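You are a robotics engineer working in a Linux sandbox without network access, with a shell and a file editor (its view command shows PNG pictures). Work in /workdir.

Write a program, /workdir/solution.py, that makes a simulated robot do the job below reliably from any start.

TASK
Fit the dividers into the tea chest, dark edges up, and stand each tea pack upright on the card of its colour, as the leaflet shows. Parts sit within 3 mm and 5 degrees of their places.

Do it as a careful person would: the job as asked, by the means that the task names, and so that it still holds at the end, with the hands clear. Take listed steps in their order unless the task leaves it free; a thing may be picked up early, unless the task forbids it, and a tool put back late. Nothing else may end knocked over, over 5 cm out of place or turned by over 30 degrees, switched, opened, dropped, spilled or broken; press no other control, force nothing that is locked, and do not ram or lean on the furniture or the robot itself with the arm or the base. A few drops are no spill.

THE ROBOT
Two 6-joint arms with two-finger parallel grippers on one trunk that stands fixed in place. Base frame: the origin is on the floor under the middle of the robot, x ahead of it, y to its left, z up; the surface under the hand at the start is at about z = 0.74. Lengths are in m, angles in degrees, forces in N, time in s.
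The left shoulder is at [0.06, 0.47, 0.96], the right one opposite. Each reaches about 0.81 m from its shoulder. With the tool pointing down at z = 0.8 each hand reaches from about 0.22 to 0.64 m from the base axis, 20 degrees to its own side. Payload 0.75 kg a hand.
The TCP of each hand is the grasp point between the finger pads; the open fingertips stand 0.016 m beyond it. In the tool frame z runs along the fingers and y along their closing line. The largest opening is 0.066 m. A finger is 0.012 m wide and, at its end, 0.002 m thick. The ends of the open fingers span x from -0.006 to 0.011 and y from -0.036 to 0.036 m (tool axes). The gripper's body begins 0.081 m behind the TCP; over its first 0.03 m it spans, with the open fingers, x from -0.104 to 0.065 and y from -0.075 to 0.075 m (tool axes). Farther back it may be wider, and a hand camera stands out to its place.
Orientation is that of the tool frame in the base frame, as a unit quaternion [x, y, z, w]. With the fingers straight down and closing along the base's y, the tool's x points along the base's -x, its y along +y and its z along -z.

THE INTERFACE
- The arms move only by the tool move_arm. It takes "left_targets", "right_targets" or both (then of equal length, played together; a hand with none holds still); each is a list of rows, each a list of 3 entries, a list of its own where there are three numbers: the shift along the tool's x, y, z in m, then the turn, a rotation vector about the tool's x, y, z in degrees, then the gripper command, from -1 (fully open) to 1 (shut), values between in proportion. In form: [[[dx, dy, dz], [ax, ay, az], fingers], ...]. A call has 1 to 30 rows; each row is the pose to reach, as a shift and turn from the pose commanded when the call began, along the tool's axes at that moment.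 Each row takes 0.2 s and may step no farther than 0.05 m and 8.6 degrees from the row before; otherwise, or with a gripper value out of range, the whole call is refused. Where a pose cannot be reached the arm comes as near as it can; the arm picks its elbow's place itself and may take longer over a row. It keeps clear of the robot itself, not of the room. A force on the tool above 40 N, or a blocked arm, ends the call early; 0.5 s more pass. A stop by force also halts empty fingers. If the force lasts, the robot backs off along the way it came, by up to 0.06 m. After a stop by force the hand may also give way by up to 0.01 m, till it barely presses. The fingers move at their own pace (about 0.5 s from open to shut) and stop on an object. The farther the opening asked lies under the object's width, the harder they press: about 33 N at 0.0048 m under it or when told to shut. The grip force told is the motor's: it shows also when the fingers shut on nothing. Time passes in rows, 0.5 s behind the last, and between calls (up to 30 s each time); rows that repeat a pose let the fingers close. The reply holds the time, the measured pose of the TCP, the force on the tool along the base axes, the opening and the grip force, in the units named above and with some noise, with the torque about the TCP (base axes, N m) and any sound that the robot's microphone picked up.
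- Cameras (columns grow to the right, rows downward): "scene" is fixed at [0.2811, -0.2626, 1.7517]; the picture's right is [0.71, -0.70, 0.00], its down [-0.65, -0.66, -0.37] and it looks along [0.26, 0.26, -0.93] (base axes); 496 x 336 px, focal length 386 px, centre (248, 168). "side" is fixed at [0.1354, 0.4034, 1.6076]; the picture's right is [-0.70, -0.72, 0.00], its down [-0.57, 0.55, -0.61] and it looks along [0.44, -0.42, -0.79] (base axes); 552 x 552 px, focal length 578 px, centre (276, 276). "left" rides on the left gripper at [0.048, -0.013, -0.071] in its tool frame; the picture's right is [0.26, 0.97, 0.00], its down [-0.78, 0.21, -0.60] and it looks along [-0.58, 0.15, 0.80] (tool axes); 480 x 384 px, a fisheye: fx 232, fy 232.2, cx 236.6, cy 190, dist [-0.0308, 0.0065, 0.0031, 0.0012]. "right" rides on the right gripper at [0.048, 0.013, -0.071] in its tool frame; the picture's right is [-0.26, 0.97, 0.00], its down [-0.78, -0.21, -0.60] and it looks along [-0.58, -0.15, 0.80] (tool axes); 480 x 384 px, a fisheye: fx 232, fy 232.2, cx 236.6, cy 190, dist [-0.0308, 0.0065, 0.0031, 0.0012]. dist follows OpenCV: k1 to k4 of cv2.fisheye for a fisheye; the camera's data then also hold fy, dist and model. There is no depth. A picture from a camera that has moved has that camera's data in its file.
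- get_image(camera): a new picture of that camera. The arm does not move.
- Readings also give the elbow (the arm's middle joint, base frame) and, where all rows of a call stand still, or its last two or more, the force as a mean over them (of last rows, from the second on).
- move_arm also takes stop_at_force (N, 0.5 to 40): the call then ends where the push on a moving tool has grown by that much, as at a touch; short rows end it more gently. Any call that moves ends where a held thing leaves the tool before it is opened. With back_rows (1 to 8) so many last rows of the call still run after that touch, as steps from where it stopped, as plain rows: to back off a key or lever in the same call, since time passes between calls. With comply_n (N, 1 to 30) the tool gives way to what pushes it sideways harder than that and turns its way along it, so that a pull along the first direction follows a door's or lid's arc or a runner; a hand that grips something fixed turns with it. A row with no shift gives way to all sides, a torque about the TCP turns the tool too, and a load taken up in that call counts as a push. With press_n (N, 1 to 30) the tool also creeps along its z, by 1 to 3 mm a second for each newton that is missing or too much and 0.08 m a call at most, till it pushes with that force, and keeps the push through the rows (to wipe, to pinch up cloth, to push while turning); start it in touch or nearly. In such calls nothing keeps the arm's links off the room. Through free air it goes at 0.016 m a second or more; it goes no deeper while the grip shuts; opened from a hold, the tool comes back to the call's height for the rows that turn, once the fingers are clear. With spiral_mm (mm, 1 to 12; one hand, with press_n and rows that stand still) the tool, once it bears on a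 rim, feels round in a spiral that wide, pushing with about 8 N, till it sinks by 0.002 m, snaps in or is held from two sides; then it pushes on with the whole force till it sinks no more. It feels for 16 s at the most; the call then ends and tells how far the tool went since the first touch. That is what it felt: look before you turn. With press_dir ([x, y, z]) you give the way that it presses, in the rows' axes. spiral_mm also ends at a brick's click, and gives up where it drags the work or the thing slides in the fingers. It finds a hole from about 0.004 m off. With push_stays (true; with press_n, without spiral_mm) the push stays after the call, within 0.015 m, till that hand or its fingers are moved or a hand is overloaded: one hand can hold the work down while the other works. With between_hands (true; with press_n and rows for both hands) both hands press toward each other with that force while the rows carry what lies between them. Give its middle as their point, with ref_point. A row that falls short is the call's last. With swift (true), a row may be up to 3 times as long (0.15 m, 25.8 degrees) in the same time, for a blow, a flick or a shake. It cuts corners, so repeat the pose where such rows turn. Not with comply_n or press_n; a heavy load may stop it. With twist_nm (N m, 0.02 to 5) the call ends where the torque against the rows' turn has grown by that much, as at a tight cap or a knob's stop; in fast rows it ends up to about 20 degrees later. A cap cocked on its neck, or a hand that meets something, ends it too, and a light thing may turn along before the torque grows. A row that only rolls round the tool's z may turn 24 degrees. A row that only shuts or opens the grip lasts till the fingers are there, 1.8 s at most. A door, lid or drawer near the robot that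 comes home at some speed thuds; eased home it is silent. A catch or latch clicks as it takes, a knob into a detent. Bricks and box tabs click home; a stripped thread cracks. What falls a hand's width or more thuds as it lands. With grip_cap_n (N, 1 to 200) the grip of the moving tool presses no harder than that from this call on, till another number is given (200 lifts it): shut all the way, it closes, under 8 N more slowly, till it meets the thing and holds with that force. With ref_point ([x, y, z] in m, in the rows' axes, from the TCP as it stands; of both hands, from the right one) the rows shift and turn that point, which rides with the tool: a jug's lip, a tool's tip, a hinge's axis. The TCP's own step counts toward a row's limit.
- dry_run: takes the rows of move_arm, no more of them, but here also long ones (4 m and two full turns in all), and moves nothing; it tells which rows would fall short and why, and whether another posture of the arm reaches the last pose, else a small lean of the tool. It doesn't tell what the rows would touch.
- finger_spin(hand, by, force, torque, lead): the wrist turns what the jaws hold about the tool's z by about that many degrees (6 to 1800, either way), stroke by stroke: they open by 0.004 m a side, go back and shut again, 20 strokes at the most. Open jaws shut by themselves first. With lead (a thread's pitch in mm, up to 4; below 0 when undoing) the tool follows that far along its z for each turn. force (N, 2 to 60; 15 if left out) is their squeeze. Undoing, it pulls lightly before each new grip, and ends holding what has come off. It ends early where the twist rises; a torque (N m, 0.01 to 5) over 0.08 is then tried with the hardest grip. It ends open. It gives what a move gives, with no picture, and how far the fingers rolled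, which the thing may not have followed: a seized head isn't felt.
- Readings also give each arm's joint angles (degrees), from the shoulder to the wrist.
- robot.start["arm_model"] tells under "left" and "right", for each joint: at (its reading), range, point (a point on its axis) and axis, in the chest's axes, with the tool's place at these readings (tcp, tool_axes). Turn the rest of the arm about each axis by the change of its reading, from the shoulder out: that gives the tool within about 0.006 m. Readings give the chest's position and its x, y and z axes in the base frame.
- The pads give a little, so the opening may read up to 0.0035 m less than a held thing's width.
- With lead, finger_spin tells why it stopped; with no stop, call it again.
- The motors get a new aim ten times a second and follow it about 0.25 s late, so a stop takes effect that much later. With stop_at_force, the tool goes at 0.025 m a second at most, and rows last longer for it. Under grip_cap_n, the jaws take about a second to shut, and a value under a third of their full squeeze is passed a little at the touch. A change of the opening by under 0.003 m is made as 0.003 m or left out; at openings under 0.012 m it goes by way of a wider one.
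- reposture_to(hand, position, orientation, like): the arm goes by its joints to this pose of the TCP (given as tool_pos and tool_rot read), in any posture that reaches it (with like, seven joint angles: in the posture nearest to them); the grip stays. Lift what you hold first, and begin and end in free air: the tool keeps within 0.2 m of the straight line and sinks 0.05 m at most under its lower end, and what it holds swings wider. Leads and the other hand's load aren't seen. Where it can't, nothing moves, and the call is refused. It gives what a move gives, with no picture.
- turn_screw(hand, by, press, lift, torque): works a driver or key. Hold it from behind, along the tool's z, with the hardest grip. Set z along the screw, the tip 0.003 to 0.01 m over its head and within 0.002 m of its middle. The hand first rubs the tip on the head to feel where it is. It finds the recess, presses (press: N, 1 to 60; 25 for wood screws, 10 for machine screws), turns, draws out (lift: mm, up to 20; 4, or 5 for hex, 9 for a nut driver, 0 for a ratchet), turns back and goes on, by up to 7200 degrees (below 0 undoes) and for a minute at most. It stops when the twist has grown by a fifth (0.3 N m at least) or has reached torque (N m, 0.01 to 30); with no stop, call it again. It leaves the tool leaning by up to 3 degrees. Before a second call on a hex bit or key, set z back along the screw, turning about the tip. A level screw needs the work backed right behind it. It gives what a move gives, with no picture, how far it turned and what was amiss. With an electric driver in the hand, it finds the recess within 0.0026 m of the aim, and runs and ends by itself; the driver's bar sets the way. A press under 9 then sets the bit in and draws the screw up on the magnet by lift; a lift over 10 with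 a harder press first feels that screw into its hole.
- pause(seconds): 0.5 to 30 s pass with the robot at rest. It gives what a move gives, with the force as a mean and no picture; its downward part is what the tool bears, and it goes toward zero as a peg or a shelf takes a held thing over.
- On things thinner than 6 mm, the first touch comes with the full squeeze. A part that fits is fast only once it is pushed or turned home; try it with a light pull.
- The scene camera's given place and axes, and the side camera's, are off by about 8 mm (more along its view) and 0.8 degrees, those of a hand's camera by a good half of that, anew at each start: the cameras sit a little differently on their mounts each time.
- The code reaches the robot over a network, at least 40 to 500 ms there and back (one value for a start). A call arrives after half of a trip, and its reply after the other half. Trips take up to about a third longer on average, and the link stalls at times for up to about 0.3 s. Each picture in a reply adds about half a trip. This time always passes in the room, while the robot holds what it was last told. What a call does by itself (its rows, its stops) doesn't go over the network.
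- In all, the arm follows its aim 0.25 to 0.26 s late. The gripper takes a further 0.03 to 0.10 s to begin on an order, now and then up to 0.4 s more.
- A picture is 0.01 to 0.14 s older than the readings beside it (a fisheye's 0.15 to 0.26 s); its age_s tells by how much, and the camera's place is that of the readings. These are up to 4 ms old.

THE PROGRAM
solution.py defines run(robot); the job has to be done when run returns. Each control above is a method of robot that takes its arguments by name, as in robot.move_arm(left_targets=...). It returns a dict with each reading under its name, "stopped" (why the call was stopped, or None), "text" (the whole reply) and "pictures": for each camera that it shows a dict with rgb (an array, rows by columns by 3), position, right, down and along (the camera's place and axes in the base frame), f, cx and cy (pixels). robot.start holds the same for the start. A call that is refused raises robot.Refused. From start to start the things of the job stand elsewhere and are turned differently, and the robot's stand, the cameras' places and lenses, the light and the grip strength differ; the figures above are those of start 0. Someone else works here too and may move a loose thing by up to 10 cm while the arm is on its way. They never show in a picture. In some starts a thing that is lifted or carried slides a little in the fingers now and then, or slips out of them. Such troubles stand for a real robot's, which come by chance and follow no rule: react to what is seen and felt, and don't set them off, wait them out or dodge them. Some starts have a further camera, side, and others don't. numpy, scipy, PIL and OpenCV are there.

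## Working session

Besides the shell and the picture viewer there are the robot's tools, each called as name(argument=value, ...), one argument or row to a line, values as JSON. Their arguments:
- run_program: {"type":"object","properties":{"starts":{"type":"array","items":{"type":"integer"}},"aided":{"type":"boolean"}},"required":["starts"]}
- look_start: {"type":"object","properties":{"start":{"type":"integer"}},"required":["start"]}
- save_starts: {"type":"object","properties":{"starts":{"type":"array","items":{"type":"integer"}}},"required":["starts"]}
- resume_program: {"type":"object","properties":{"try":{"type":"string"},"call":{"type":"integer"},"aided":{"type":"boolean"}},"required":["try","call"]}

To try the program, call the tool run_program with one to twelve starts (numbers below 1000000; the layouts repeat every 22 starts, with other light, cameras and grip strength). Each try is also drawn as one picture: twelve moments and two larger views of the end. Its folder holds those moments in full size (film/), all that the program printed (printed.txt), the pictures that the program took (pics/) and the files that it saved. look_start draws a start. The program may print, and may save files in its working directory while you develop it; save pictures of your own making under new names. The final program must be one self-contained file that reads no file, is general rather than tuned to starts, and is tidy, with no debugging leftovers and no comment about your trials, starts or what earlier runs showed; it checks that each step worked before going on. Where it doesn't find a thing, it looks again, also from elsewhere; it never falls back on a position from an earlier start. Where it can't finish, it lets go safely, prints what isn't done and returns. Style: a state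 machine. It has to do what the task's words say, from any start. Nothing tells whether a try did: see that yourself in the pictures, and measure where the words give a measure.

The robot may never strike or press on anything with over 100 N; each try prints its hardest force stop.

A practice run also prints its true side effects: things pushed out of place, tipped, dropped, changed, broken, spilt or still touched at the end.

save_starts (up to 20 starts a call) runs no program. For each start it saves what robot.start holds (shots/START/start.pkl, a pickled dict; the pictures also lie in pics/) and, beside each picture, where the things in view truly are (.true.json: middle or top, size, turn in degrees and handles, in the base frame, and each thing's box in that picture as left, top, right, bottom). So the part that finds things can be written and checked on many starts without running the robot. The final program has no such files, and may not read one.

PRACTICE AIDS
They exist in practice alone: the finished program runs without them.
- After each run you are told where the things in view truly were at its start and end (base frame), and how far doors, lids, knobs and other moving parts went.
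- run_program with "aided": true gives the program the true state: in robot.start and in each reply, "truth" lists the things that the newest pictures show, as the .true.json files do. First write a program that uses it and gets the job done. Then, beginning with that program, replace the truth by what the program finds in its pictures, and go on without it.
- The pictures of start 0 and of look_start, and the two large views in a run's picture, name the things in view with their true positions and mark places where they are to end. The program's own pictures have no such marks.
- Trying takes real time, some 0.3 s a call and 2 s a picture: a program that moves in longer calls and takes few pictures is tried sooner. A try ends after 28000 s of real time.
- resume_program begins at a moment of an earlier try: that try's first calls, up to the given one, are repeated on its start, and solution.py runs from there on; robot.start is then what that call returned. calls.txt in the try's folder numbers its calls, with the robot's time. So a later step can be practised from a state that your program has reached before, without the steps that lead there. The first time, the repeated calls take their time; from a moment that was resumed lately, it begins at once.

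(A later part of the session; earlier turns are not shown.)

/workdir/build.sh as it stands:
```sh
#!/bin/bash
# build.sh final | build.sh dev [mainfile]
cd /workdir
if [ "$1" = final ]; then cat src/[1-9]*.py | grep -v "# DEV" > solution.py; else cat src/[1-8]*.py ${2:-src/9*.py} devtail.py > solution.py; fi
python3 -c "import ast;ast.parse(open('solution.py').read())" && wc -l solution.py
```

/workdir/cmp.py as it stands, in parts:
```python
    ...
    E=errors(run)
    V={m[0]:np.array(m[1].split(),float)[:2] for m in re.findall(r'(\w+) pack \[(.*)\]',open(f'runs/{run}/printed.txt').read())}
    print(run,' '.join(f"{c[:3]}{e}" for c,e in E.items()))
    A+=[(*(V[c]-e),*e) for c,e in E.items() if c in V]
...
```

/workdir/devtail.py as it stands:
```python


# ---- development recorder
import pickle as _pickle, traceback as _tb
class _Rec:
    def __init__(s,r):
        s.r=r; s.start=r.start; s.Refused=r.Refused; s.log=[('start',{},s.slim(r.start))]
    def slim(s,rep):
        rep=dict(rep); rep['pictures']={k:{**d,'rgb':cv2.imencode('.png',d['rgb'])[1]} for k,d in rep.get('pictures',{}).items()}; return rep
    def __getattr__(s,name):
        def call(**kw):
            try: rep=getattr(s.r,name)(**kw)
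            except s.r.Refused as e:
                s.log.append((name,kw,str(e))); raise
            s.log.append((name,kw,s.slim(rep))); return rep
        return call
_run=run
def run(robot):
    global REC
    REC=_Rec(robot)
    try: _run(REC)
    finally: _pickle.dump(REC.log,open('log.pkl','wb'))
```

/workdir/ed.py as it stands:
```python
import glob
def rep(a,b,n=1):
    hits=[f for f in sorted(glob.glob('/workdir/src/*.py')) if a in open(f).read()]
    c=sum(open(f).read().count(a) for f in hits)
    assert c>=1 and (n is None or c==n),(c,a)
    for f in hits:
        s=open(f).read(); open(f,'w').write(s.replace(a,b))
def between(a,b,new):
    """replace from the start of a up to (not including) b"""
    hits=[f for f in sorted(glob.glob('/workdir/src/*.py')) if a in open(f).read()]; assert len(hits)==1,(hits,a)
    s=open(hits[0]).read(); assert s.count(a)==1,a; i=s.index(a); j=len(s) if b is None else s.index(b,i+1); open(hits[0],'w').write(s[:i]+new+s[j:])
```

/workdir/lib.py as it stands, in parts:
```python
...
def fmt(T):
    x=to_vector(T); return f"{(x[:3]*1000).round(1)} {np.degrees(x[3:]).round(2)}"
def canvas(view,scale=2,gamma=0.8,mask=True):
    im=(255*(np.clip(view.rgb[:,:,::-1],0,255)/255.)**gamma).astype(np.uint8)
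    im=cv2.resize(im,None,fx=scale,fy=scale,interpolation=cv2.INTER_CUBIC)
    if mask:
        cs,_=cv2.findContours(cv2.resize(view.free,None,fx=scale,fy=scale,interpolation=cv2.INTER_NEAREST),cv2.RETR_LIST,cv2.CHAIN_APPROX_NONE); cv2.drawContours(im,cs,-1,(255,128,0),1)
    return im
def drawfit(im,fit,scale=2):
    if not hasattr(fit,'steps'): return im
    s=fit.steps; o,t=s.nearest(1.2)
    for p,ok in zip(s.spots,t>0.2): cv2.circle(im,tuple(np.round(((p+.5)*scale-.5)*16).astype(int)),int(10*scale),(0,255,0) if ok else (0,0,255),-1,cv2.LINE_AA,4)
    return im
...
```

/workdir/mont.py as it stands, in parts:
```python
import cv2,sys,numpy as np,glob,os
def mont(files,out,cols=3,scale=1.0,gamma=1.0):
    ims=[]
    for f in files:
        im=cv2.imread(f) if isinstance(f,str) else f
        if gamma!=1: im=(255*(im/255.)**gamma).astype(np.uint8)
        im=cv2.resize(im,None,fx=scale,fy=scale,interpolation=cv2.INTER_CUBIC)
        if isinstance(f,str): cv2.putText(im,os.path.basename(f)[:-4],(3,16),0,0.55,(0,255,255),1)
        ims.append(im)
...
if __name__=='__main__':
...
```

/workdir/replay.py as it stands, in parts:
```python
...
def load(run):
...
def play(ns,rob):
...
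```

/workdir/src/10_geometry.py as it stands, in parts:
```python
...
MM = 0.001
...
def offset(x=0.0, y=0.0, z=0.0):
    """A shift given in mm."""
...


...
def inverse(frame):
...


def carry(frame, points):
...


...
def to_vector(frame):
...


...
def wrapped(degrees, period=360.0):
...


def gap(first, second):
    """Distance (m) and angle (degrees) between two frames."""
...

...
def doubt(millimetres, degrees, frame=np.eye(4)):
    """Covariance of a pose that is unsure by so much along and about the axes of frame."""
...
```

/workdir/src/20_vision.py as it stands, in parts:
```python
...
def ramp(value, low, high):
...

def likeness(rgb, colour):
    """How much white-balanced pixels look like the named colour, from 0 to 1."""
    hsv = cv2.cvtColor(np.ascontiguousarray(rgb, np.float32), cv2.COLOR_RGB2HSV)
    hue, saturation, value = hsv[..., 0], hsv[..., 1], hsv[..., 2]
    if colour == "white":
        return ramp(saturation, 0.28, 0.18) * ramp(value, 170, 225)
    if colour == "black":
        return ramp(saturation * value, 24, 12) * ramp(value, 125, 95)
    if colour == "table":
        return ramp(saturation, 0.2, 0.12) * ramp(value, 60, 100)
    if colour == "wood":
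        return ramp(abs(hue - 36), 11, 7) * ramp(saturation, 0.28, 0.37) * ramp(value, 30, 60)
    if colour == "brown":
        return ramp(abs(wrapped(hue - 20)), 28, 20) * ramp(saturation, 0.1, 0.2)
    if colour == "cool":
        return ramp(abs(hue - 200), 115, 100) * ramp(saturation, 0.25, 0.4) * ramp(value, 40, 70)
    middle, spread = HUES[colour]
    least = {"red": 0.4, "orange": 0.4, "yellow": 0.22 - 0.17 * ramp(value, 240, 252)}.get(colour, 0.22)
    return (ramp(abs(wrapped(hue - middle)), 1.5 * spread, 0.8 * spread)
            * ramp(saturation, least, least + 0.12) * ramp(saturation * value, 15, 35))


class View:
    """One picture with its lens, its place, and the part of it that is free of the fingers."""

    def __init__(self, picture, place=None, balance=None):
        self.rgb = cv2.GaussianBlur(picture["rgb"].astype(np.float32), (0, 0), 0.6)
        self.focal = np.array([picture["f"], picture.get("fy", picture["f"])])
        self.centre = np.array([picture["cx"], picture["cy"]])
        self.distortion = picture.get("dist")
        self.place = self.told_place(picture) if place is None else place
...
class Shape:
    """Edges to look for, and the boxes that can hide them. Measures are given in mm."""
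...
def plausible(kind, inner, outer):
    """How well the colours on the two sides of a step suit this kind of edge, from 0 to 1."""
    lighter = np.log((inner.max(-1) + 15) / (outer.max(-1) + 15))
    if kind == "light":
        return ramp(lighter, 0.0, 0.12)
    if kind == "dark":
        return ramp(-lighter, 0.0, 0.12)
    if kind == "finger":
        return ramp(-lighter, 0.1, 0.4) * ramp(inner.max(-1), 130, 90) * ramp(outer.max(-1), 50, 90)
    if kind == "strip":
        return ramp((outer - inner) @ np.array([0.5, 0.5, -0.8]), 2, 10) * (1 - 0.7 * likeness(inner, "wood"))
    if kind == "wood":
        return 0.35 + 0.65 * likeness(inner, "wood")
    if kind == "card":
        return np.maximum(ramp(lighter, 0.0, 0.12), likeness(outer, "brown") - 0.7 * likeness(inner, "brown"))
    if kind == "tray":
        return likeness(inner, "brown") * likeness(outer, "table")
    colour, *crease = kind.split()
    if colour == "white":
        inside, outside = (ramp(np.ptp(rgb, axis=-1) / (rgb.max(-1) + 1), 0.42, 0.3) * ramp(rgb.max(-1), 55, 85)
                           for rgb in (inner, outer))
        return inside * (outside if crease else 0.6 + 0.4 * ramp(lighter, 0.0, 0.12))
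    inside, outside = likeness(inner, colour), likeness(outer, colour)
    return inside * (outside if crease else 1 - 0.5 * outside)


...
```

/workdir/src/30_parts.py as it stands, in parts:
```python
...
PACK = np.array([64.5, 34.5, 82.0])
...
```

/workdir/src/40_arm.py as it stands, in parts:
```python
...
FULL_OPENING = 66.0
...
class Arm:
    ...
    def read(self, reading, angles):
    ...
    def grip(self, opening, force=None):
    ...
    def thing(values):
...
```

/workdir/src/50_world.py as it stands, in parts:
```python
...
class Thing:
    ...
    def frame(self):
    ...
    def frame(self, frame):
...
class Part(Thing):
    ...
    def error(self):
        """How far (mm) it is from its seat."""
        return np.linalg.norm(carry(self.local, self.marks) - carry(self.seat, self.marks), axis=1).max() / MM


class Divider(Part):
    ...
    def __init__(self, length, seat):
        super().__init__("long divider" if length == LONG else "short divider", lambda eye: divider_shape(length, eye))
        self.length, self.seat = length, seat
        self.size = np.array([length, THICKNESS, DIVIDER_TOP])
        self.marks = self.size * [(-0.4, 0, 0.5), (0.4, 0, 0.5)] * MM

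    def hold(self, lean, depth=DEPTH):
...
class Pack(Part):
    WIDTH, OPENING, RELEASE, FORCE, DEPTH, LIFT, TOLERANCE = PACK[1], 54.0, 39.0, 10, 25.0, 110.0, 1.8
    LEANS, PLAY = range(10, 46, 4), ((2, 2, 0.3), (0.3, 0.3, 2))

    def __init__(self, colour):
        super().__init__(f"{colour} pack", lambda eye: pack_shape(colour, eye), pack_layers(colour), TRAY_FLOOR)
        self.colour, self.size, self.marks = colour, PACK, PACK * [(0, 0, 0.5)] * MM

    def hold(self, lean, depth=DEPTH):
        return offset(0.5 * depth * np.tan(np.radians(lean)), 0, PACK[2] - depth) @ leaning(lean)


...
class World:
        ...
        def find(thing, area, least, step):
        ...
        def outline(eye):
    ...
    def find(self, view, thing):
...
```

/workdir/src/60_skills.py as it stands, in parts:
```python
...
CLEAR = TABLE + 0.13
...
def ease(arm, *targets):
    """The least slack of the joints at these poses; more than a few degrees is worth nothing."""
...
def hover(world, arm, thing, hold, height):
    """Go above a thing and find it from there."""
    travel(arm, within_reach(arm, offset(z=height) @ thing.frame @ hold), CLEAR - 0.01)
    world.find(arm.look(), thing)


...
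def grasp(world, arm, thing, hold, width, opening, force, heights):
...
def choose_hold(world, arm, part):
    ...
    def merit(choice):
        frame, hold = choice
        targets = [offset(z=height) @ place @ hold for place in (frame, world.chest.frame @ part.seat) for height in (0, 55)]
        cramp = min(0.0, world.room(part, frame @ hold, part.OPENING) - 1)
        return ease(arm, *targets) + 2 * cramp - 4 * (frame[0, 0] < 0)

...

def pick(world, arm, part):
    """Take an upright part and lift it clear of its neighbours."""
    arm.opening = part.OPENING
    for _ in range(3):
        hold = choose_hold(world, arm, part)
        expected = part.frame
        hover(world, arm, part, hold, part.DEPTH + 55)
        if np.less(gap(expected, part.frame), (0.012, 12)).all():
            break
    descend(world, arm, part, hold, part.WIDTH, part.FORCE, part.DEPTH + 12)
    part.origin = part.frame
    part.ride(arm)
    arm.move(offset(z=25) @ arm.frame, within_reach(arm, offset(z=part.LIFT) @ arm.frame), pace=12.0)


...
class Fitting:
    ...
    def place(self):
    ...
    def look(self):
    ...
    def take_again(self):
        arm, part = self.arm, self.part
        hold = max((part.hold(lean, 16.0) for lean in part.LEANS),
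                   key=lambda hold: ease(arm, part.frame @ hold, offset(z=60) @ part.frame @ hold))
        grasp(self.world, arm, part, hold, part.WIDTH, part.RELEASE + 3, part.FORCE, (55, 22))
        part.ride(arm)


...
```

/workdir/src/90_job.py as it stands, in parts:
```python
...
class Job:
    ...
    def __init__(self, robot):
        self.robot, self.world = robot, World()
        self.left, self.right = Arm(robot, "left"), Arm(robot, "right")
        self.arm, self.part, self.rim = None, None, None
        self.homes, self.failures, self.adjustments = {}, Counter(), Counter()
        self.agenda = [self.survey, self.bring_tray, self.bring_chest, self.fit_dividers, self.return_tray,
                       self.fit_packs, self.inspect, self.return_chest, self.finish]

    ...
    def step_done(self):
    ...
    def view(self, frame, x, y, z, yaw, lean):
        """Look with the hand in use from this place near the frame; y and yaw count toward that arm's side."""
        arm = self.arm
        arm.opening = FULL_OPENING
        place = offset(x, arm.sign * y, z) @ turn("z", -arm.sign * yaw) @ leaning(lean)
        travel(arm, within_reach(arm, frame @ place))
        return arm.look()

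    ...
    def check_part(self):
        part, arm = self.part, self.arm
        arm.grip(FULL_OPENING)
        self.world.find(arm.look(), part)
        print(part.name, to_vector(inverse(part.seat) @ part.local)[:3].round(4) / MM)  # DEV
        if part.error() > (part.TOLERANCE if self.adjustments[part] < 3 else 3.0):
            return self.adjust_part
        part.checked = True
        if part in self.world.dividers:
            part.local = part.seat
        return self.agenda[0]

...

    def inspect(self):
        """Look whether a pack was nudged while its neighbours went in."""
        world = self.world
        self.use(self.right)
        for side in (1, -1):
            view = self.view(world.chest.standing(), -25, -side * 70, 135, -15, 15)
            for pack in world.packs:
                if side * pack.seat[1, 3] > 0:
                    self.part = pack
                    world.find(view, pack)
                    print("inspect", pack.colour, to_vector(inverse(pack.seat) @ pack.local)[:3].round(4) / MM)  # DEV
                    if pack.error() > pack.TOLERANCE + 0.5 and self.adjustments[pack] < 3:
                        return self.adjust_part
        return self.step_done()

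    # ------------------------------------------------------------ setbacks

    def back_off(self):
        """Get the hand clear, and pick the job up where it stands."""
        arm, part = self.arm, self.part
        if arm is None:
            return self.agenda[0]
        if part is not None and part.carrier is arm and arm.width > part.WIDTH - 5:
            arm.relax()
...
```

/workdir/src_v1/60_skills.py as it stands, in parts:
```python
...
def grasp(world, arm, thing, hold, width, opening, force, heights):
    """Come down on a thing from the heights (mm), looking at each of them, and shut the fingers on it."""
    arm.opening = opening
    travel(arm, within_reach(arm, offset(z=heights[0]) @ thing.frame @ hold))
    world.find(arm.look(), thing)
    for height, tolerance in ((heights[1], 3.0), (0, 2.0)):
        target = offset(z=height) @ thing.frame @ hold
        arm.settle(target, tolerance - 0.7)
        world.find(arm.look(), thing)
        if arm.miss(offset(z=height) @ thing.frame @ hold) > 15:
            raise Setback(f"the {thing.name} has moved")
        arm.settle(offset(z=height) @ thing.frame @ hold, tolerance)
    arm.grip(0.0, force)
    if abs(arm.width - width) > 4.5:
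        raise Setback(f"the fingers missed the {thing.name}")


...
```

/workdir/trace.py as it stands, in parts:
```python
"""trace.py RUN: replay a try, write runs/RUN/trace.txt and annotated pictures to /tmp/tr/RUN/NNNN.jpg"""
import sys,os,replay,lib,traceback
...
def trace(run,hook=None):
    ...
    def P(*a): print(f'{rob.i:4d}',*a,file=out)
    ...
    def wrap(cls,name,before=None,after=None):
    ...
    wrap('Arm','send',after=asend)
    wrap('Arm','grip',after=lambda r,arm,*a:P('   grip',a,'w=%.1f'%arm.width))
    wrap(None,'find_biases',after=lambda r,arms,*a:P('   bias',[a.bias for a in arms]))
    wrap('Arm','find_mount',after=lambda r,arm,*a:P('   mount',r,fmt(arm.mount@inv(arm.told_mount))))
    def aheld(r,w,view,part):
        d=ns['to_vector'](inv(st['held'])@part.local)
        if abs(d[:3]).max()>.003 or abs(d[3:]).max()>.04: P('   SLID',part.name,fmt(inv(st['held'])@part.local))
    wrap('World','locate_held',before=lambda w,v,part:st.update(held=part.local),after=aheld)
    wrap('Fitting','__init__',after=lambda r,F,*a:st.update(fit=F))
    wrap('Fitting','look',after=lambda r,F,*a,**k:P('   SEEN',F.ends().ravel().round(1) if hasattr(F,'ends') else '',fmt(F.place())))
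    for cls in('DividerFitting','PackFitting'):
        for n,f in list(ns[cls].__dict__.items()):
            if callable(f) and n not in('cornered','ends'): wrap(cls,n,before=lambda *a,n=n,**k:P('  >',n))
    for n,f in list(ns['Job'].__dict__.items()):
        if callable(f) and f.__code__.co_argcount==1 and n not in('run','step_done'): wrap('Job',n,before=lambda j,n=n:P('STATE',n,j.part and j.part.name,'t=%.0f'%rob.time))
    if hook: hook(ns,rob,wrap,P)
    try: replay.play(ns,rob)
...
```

View /workdir/v/m.png

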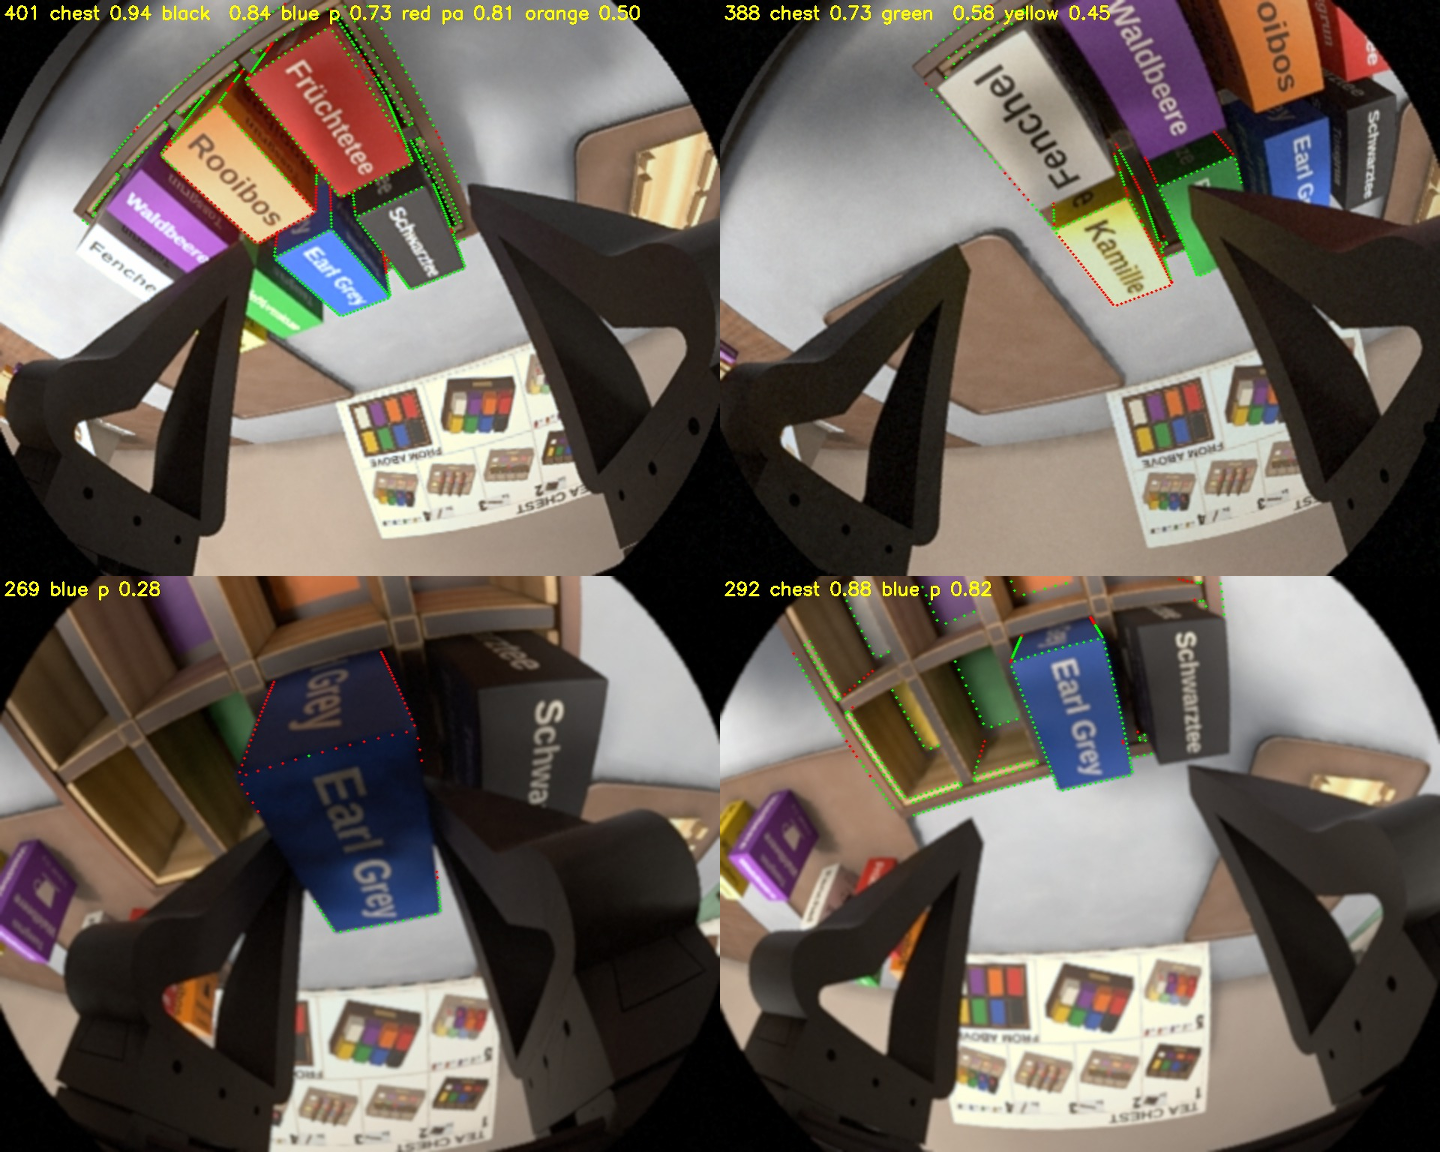

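```bash
cd /workdir && cat > weak.py <<'E'
"""weak.py RUN: keep the fits whose best quality in a picture was low, in /tmp/weak/RUN.pkl"""
import sys,replay,pickle,os,numpy as np
run=sys.argv[1]; ns,rob=replay.load(run); ns['print']=lambda *a:None; F=ns['Fit']; W=ns['World'].fit; cur={}; best={}
def Fit(view,outline,frame,cov):
    f=F(view,outline,frame,cov); t=cur.pop('t',None)
    if t is not None:
        key=(id(view),rob.i,t.name)
        if key not in best or f.quality>best[key]['q']:
            s=outline(ns['carry'](ns['inverse'](f.frame),view.place[:3,3]))
            best[key]=dict(run=run,i=rob.i,name=t.name,q=f.quality,where=getattr(t.carrier,'name',getattr(t.carrier,'side',None)))
            if f.quality<.66: best[key].update(view={**view.__dict__,'rgb':view.rgb.astype(np.float16)},shape=s.__dict__,frame=f.frame)
    return f
def fit(w,view,thing,*a,**k): cur['t']=thing; return W(w,view,thing,*a,**k)
ns['Fit']=Fit; ns['World'].fit=fit; replay.play(ns,rob); os.makedirs('/tmp/weak',exist_ok=True); pickle.dump(list(best.values()),open(f'/tmp/weak/{run}.pkl','wb'))
E
ls runs | grep -E "^0(19|20)" | OMP_NUM_THREADS=1 OPENBLAS_NUM_THREADS=1 xargs -P2 -n1 python3 weak.py; python3 - <<'E'
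import pickle,glob,collections,numpy as np
D=collections.defaultdict(list)
for f in glob.glob('/tmp/weak/*.pkl'):
    for d in pickle.load(open(f,'rb')): D[d['name'],d['where']].append(d['q'])
for k in sorted(D,key=str): print(k,len(D[k]),np.percentile(D[k],[0,5,25,50]).round(2))
E
```

```text
('black pack', 'chest') 68 [0.61 0.65 0.76 0.82]
('black pack', 'right') 65 [0.54 0.62 0.72 0.78]
('black pack', None) 56 [0.42 0.74 0.83 0.89]
('blue pack', 'chest') 59 [0.67 0.68 0.71 0.74]
('blue pack', 'right') 63 [0.28 0.48 0.75 0.79]
('blue pack', None) 56 [0.76 0.77 0.83 0.88]
('chest', None) 1281 [0.   0.59 0.78 0.86]
('divider holder', None) 279 [0.61 0.73 0.82 0.86]
('divider tray', None) 14 [0.75 0.78 0.93 0.95]
('green pack', 'chest') 85 [0.32 0.42 0.54 0.65]
('green pack', 'right') 68 [0.46 0.57 0.7  0.79]
('green pack', None) 92 [0.57 0.6  0.75 0.88]
('long divider', 'chest') 14 [0.61 0.63 0.67 0.69]
('long divider', 'divider holder') 42 [0.63 0.67 0.75 0.8 ]
('long divider', 'left') 59 [0.48 0.51 0.57 0.63]
('orange pack', 'chest') 59 [0.49 0.54 0.65 0.79]
('orange pack', 'right') 59 [0.51 0.54 0.67 0.73]
('orange pack', None) 74 [0.28 0.49 0.77 0.88]
('purple pack', 'chest') 44 [0.6  0.66 0.72 0.76]
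('purple pack', 'right') 65 [0.43 0.5  0.67 0.71]
('purple pack', None) 56 [0.68 0.73 0.8  0.85]
('red pack', 'chest') 55 [0.61 0.66 0.76 0.8 ]
('red pack', 'right') 59 [0.59 0.62 0.75 0.79]
('red pack', None) 56 [0.71 0.77 0.86 0.93]
('short divider', 'chest') 42 [0.76 0.79 0.84 0.88]
('short divider', 'divider holder') 135 [0.54 0.74 0.8  0.84]
('short divider', 'left') 190 [0.42 0.51 0.59 0.64]
('short divider', None) 9 [0.68 0.72 0.78 0.84]
('tea tray', None) 14 [0.71 0.72 0.75 0.82]
('white pack', 'chest') 36 [0.49 0.49 0.64 0.79]
('white pack', 'right') 60 [0.68 0.72 0.79 0.84]
('white pack', None) 65 [0.66 0.8  0.89 0.92]
('yellow pack', 'chest') 47 [0.4  0.44 0.77 0.83]
('yellow pack', 'right') 61 [0.8  0.82 0.85 0.88]
('yellow pack', None) 80 [0.41 0.51 0.74 0.92]
```

```bash
cd /workdir && cat > e1.py <<'E'
from ed import *
rep('''def likeness(rgb, colour):
    """How much white-balanced pixels look like the named colour, from 0 to 1."""''','''def likeness(rgb, colour, faded=False):
    """How much white-balanced pixels look like the named colour, from 0 to 1; faded allows for glare and shade."""''')
between('    least = {"red": 0.4','class View:','''    least = {"red": 0.4, "orange": 0.4, "yellow": 0.22 - 0.17 * ramp(value, 240, 252)}.get(colour, 0.22)
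    if faded:
        least, spread, value = least * (0.9 - 0.6 * ramp(value, 160, 220)), 1.2 * spread, 3 * value
    return (ramp(abs(wrapped(hue - middle)), 1.5 * spread, 0.8 * spread)
            * ramp(saturation, least, least + 0.12) * ramp(saturation * value, 15, 35))


''')
rep('''    inside, outside = likeness(inner, colour), likeness(outer, colour)
''','''    inside, outside = (np.maximum(likeness(rgb, colour), 0.7 * likeness(rgb, colour, faded=True)) for rgb in (inner, outer))
''')
E
python3 e1.py; cat > t_weak.py <<'E'
import lib,glob,collections; from lib import *
D=collections.defaultdict(list); R=[]
for f in sorted(glob.glob('/tmp/weak/*.pkl')):
    for d in pickle.load(open(f,'rb')):
        if 'view' in d and 'pack' in d['name']:
            v=View.__new__(View); v.__dict__=d['view']; v.rgb=v.rgb.astype(np.float32); s=Shape(); s.__dict__=d['shape']
            g=Fit(v,lambda e:s,d['frame'],doubt(0.7,0.5)); D[d['name'],d['where']].append((d['q'],g.quality,gap(g.frame,d['frame'])[0]/MM))
            if g.quality<.56 and g.count>8:
                im=drawfit(canvas(v,2,mask=False),g); c=np.clip((g.steps.spots.mean(0)*2).astype(int),240,(720,528)); im=im[c[1]-240:c[1]+240,c[0]-240:c[0]+240].copy()
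                cv2.putText(im,f"{d['run']} {d['i']} {g.quality:.2f}",(5,25),0,.8,(0,255,255),2); R.append((g.quality,d['name'],d['where'],im))
for k in sorted(D,key=str): a=np.array(D[k]); print(k,len(a),'min',a.min(0)[:2],'mean',a.mean(0))
seen=collections.Counter(); ims=[]
for q,n,w,im in sorted(R,key=lambda r:r[0]):
    seen[n,w]+=1
    if seen[n,w]<=1: ims.append(im)
mont(ims[:8],'v/m.png',4,0.75)
E
python3 t_weak.py
```

```text
('black pack', 'chest') 4 min [0.61 0.61] mean [0.64 0.64 0.22]
('black pack', 'right') 9 min [0.54 0.55] mean [0.62 0.62 0.05]
('black pack', None) 2 min [0.42 0.42] mean [0.54 0.53 0.18]
('blue pack', 'right') 8 min [0.28 0.68] mean [0.49 0.72 0.24]
('green pack', 'chest') 43 min [0.32 0.46] mean [0.53 0.66 0.35]
('green pack', 'right') 12 min [0.46 0.7 ] mean [0.6  0.77 0.18]
('green pack', None) 11 min [0.57 0.63] mean [0.61 0.69 0.12]
('orange pack', 'chest') 16 min [0.49 0.6 ] mean [0.59 0.7  0.32]
('orange pack', 'right') 14 min [0.51 0.5 ] mean [0.59 0.63 0.23]
('orange pack', None) 7 min [0.28 0.31] mean [0.44 0.53 0.38]
('purple pack', 'chest') 2 min [0.6  0.63] mean [0.61 0.67 0.38]
('purple pack', 'right') 16 min [0.43 0.66] mean [0.55 0.74 0.13]
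('red pack', 'chest') 2 min [0.61 0.64] mean [0.62 0.64 0.49]
('red pack', 'right') 5 min [0.59 0.61] mean [0.62 0.66 0.08]
('white pack', 'chest') 10 min [0.49 0.48] mean [0.57 0.58 0.48]
('white pack', None) 1 min [0.66 0.64] mean [0.66 0.64 0.29]
('yellow pack', 'chest') 8 min [0.4  0.48] mean [0.51 0.58 0.43]
('yellow pack', None) 13 min [0.41 0.4 ] mean [0.53 0.61 0.31]
```

View /workdir/v/m.png

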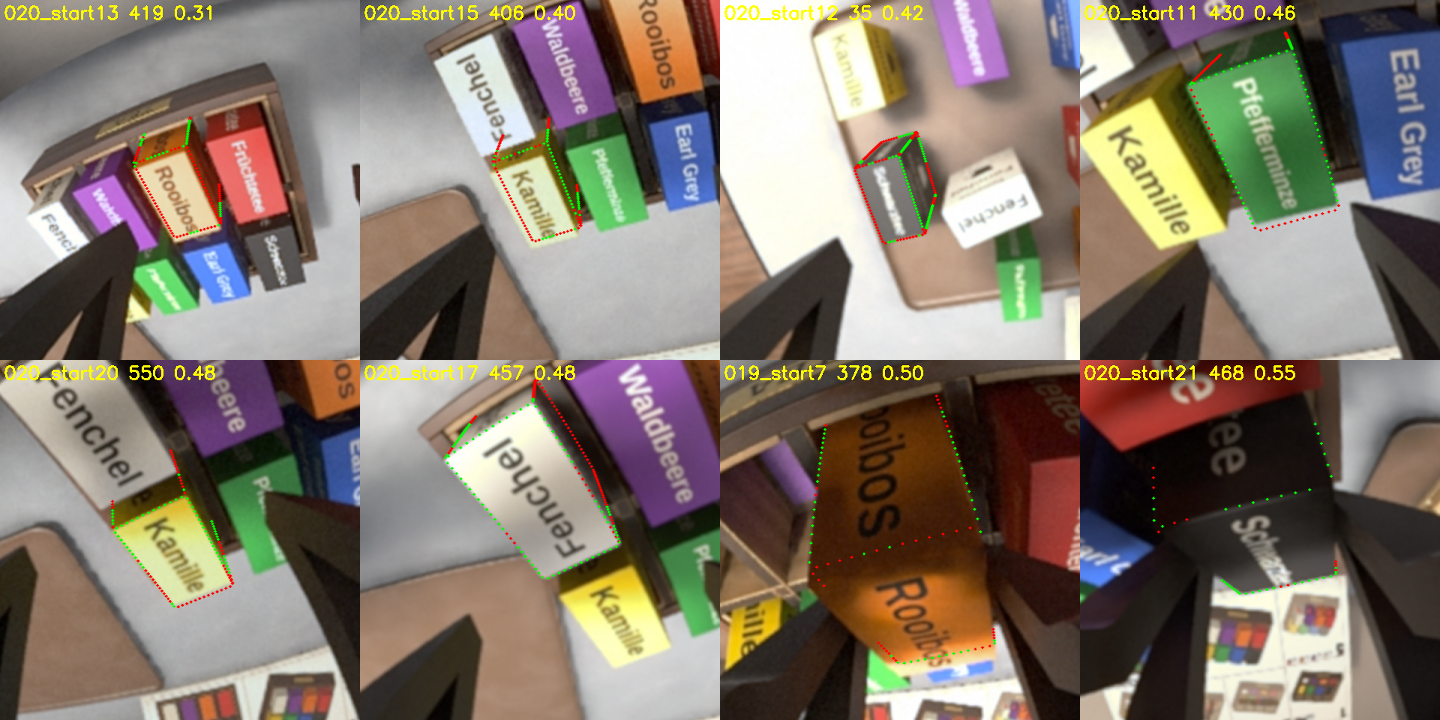

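```bash
cd /workdir && cat > e1.py <<'E'
from ed import *
rep("    return inside * (outside if crease else 1 - 0.5 * outside)","    return np.maximum(inside * (outside if crease else 1 - 0.5 * outside), 0.28)")
E
python3 e1.py; python3 t_weak.py | cut -c1-60 | awk '{printf "%s | ", $0} END{print ""}' | sed 's/mean[^|]*//g'; for f in runs/0{17,18,19,20}*/trace.txt; do awk -v f=$f '/STATE/{s=$1;n=$3} /SLID/{print substr(f,6,11), n, $1-s, $0}' $f; done | sed 's/  */ /g; s/\[ /[/g'
```

```text
('black pack', 'chest') 4 min [0.61 0.61] | ('black pack', 'right') 9 min [0.54 0.55] | ('black pack', None) 2 min [0.42 0.65] | ('blue pack', 'right') 8 min [0.28 0.71] | ('green pack', 'chest') 43 min [0.32 0.46] | ('green pack', 'right') 12 min [0.46 0.7 ] | ('green pack', None) 11 min [0.57 0.64] | ('orange pack', 'chest') 16 min [0.49 0.68] | ('orange pack', 'right') 14 min [0.51 0.54] | ('orange pack', None) 7 min [0.28 0.64] | ('purple pack', 'chest') 2 min [0.6  0.71] | ('purple pack', 'right') 16 min [0.43 0.66] | ('red pack', 'chest') 2 min [0.61 0.68] | ('red pack', 'right') 5 min [0.59 0.63] | ('white pack', 'chest') 10 min [0.49 0.48] | ('white pack', None) 1 min [0.66 0.64] | ('yellow pack', 'chest') 8 min [0.4  0.66] | ('yellow pack', None) 13 min [0.41 0.46] | 
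018_start0/ fit_part 2 233 SLID green pack [-1.5 -0. -9.9] [-0.38 2.4 0.17]
018_start0/ fit_part 2 283 SLID red pack [-0.1 0. -5.7] [-0.04 -0.01 0.27]
018_start4/ fit_part 2 344 SLID purple pack [-0.2 0.4 -11. ] [-0.02 0.15 -0.26]
020_start10 fit_part 2 125 SLID short divider [-10.1 0.1 -2.3] [0.69 9.37 -0.28]
020_start10 fit_part 2 171 SLID short divider [-1.5 0.8 -2.2] [-0.15 2.54 -0.08]
020_start10 fit_part 2 319 SLID red pack [2.4 -0.3 -3. ] [0.37 -0.23 0.14]
020_start12 fit_part 2 113 SLID short divider [-1.2 1. 0.5] [0.42 3.73 0.22]
020_start12 fit_part 2 147 SLID short divider [0.6 -0.5 4. ] [0.52 -0.99 0.12]
020_start12 fit_part 2 199 SLID short divider [-1.6 -1.1 0.6] [-0.87 3.27 -0.04]
020_start12 fit_part 2 247 SLID black pack [3.1 -0.5 -6.3] [0.04 -1.94 0.08]
020_start12 fit_part 2 354 SLID yellow pack [0.8 -0.5 -5.9] [-0.14 -0.4 -0.15]
020_start16 adjust_part 11 455 SLID green pack [-2.7 -1.1 1.5] [0.7 3.82 1.72]
020_start18 fit_part 2 264 SLID yellow pack [0. -0.9 -3.7] [-0.02 0.64 0.19]
020_start21 fit_part 2 302 SLID green pack [1.4 -0.4 -4.9] [0.21 -0.65 0.14]
```

```bash
cd /workdir && cat > e1.py <<'E'
from ed import *
rep("@ thing.frame @ hold), CLEAR - 0.01)","@ thing.frame @ hold))")
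rep("- 4 * (frame[0, 0] < 0)","- gap(frame, part.frame)[1] / 45")
rep("25.0, 110.0, 1.8","25.0, 110.0, 2.0")
rep('''        """How far (mm) it is from its seat."""
        return np.linalg.norm(carry(self.local, self.marks) - carry(self.seat, self.marks), axis=1).max() / MM
''','''        """How far (mm) its middle is from its place in the chest; 5 degrees count as 3 mm."""
        middle = offset(z=self.size[2] / 2)
        distance, angle = gap(self.local @ middle, self.seat @ middle)
        return max(distance / MM, 0.6 * angle)
''')
rep("        self.marks = self.size * [(-0.4, 0, 0.5), (0.4, 0, 0.5)] * MM\n","")
rep("self.colour, self.size, self.marks = colour, PACK, PACK * [(0, 0, 0.5)] * MM","self.colour, self.size = colour, PACK")
between("    def inspect(self):","    # ------------------------------------------------------------ setbacks",'''    def inspect(self):
        """Have the packs checked once more, as one may have been nudged while its neighbour went in."""
        for pack in self.world.packs[:-1]:
            pack.checked = False
        return self.step_done()

''')
rep("self.fit_packs, self.inspect, self.return_chest","self.fit_packs, self.inspect, self.fit_packs, self.return_chest")
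rep('''        arm.grip(FULL_OPENING)
        self.world.find(arm.look(), part)
        print(part.name, to_vector(inverse(part.seat) @ part.local)[:3].round(4) / MM)  # DEV
''','''        arm.opening = FULL_OPENING
        hover(self.world, arm, part, shallow_hold(arm, part), 55)
''')
rep('''        hold = max((part.hold(lean, 16.0) for lean in part.LEANS),
                   key=lambda hold: ease(arm, part.frame @ hold, offset(z=60) @ part.frame @ hold))
        grasp(self.world, arm, part, hold, part.WIDTH''','''        grasp(self.world, arm, part, shallow_hold(arm, part), part.WIDTH''')
rep('''def pick(world''','''def shallow_hold(arm, part):
    return max((part.hold(lean, 16.0) for lean in part.LEANS),
               key=lambda hold: ease(arm, part.frame @ hold, offset(z=55) @ part.frame @ hold))


def pick(world''')
E
python3 e1.py; python3 - <<'E'
s=open('trace.py').read()
s=s.replace("    wrap('Fitting','__init__'","    wrap('Part','error',after=lambda r,p:P('   CHECK',p.name,'%.1f'%r,fmt(inv(p.seat)@p.local)))\n    wrap('Fitting','__init__'")
open('trace.py','w').write(s)
s=open('cmp.py').read()
s=s.replace(r"""re.findall(r'(\w+) pack \[(.*)\]',open(f'runs/{run}/printed.txt').read())""",r"""re.findall(r'CHECK (\w+) pack \S+ \[(.*?)\]',open(f'runs/{run}/trace.txt').read())""")
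s=s.replace("""    print(run,' '.join(f"{c[:3]}{e}" for c,e in E.items()))""","""    print(run,len(E),'worst %.1f'%max([np.linalg.norm(e) for e in E.values()]+[0]),end='; ')""")
open('cmp.py','w').write(s)
E
./build.sh dev
```

```text
1524 solution.py
```

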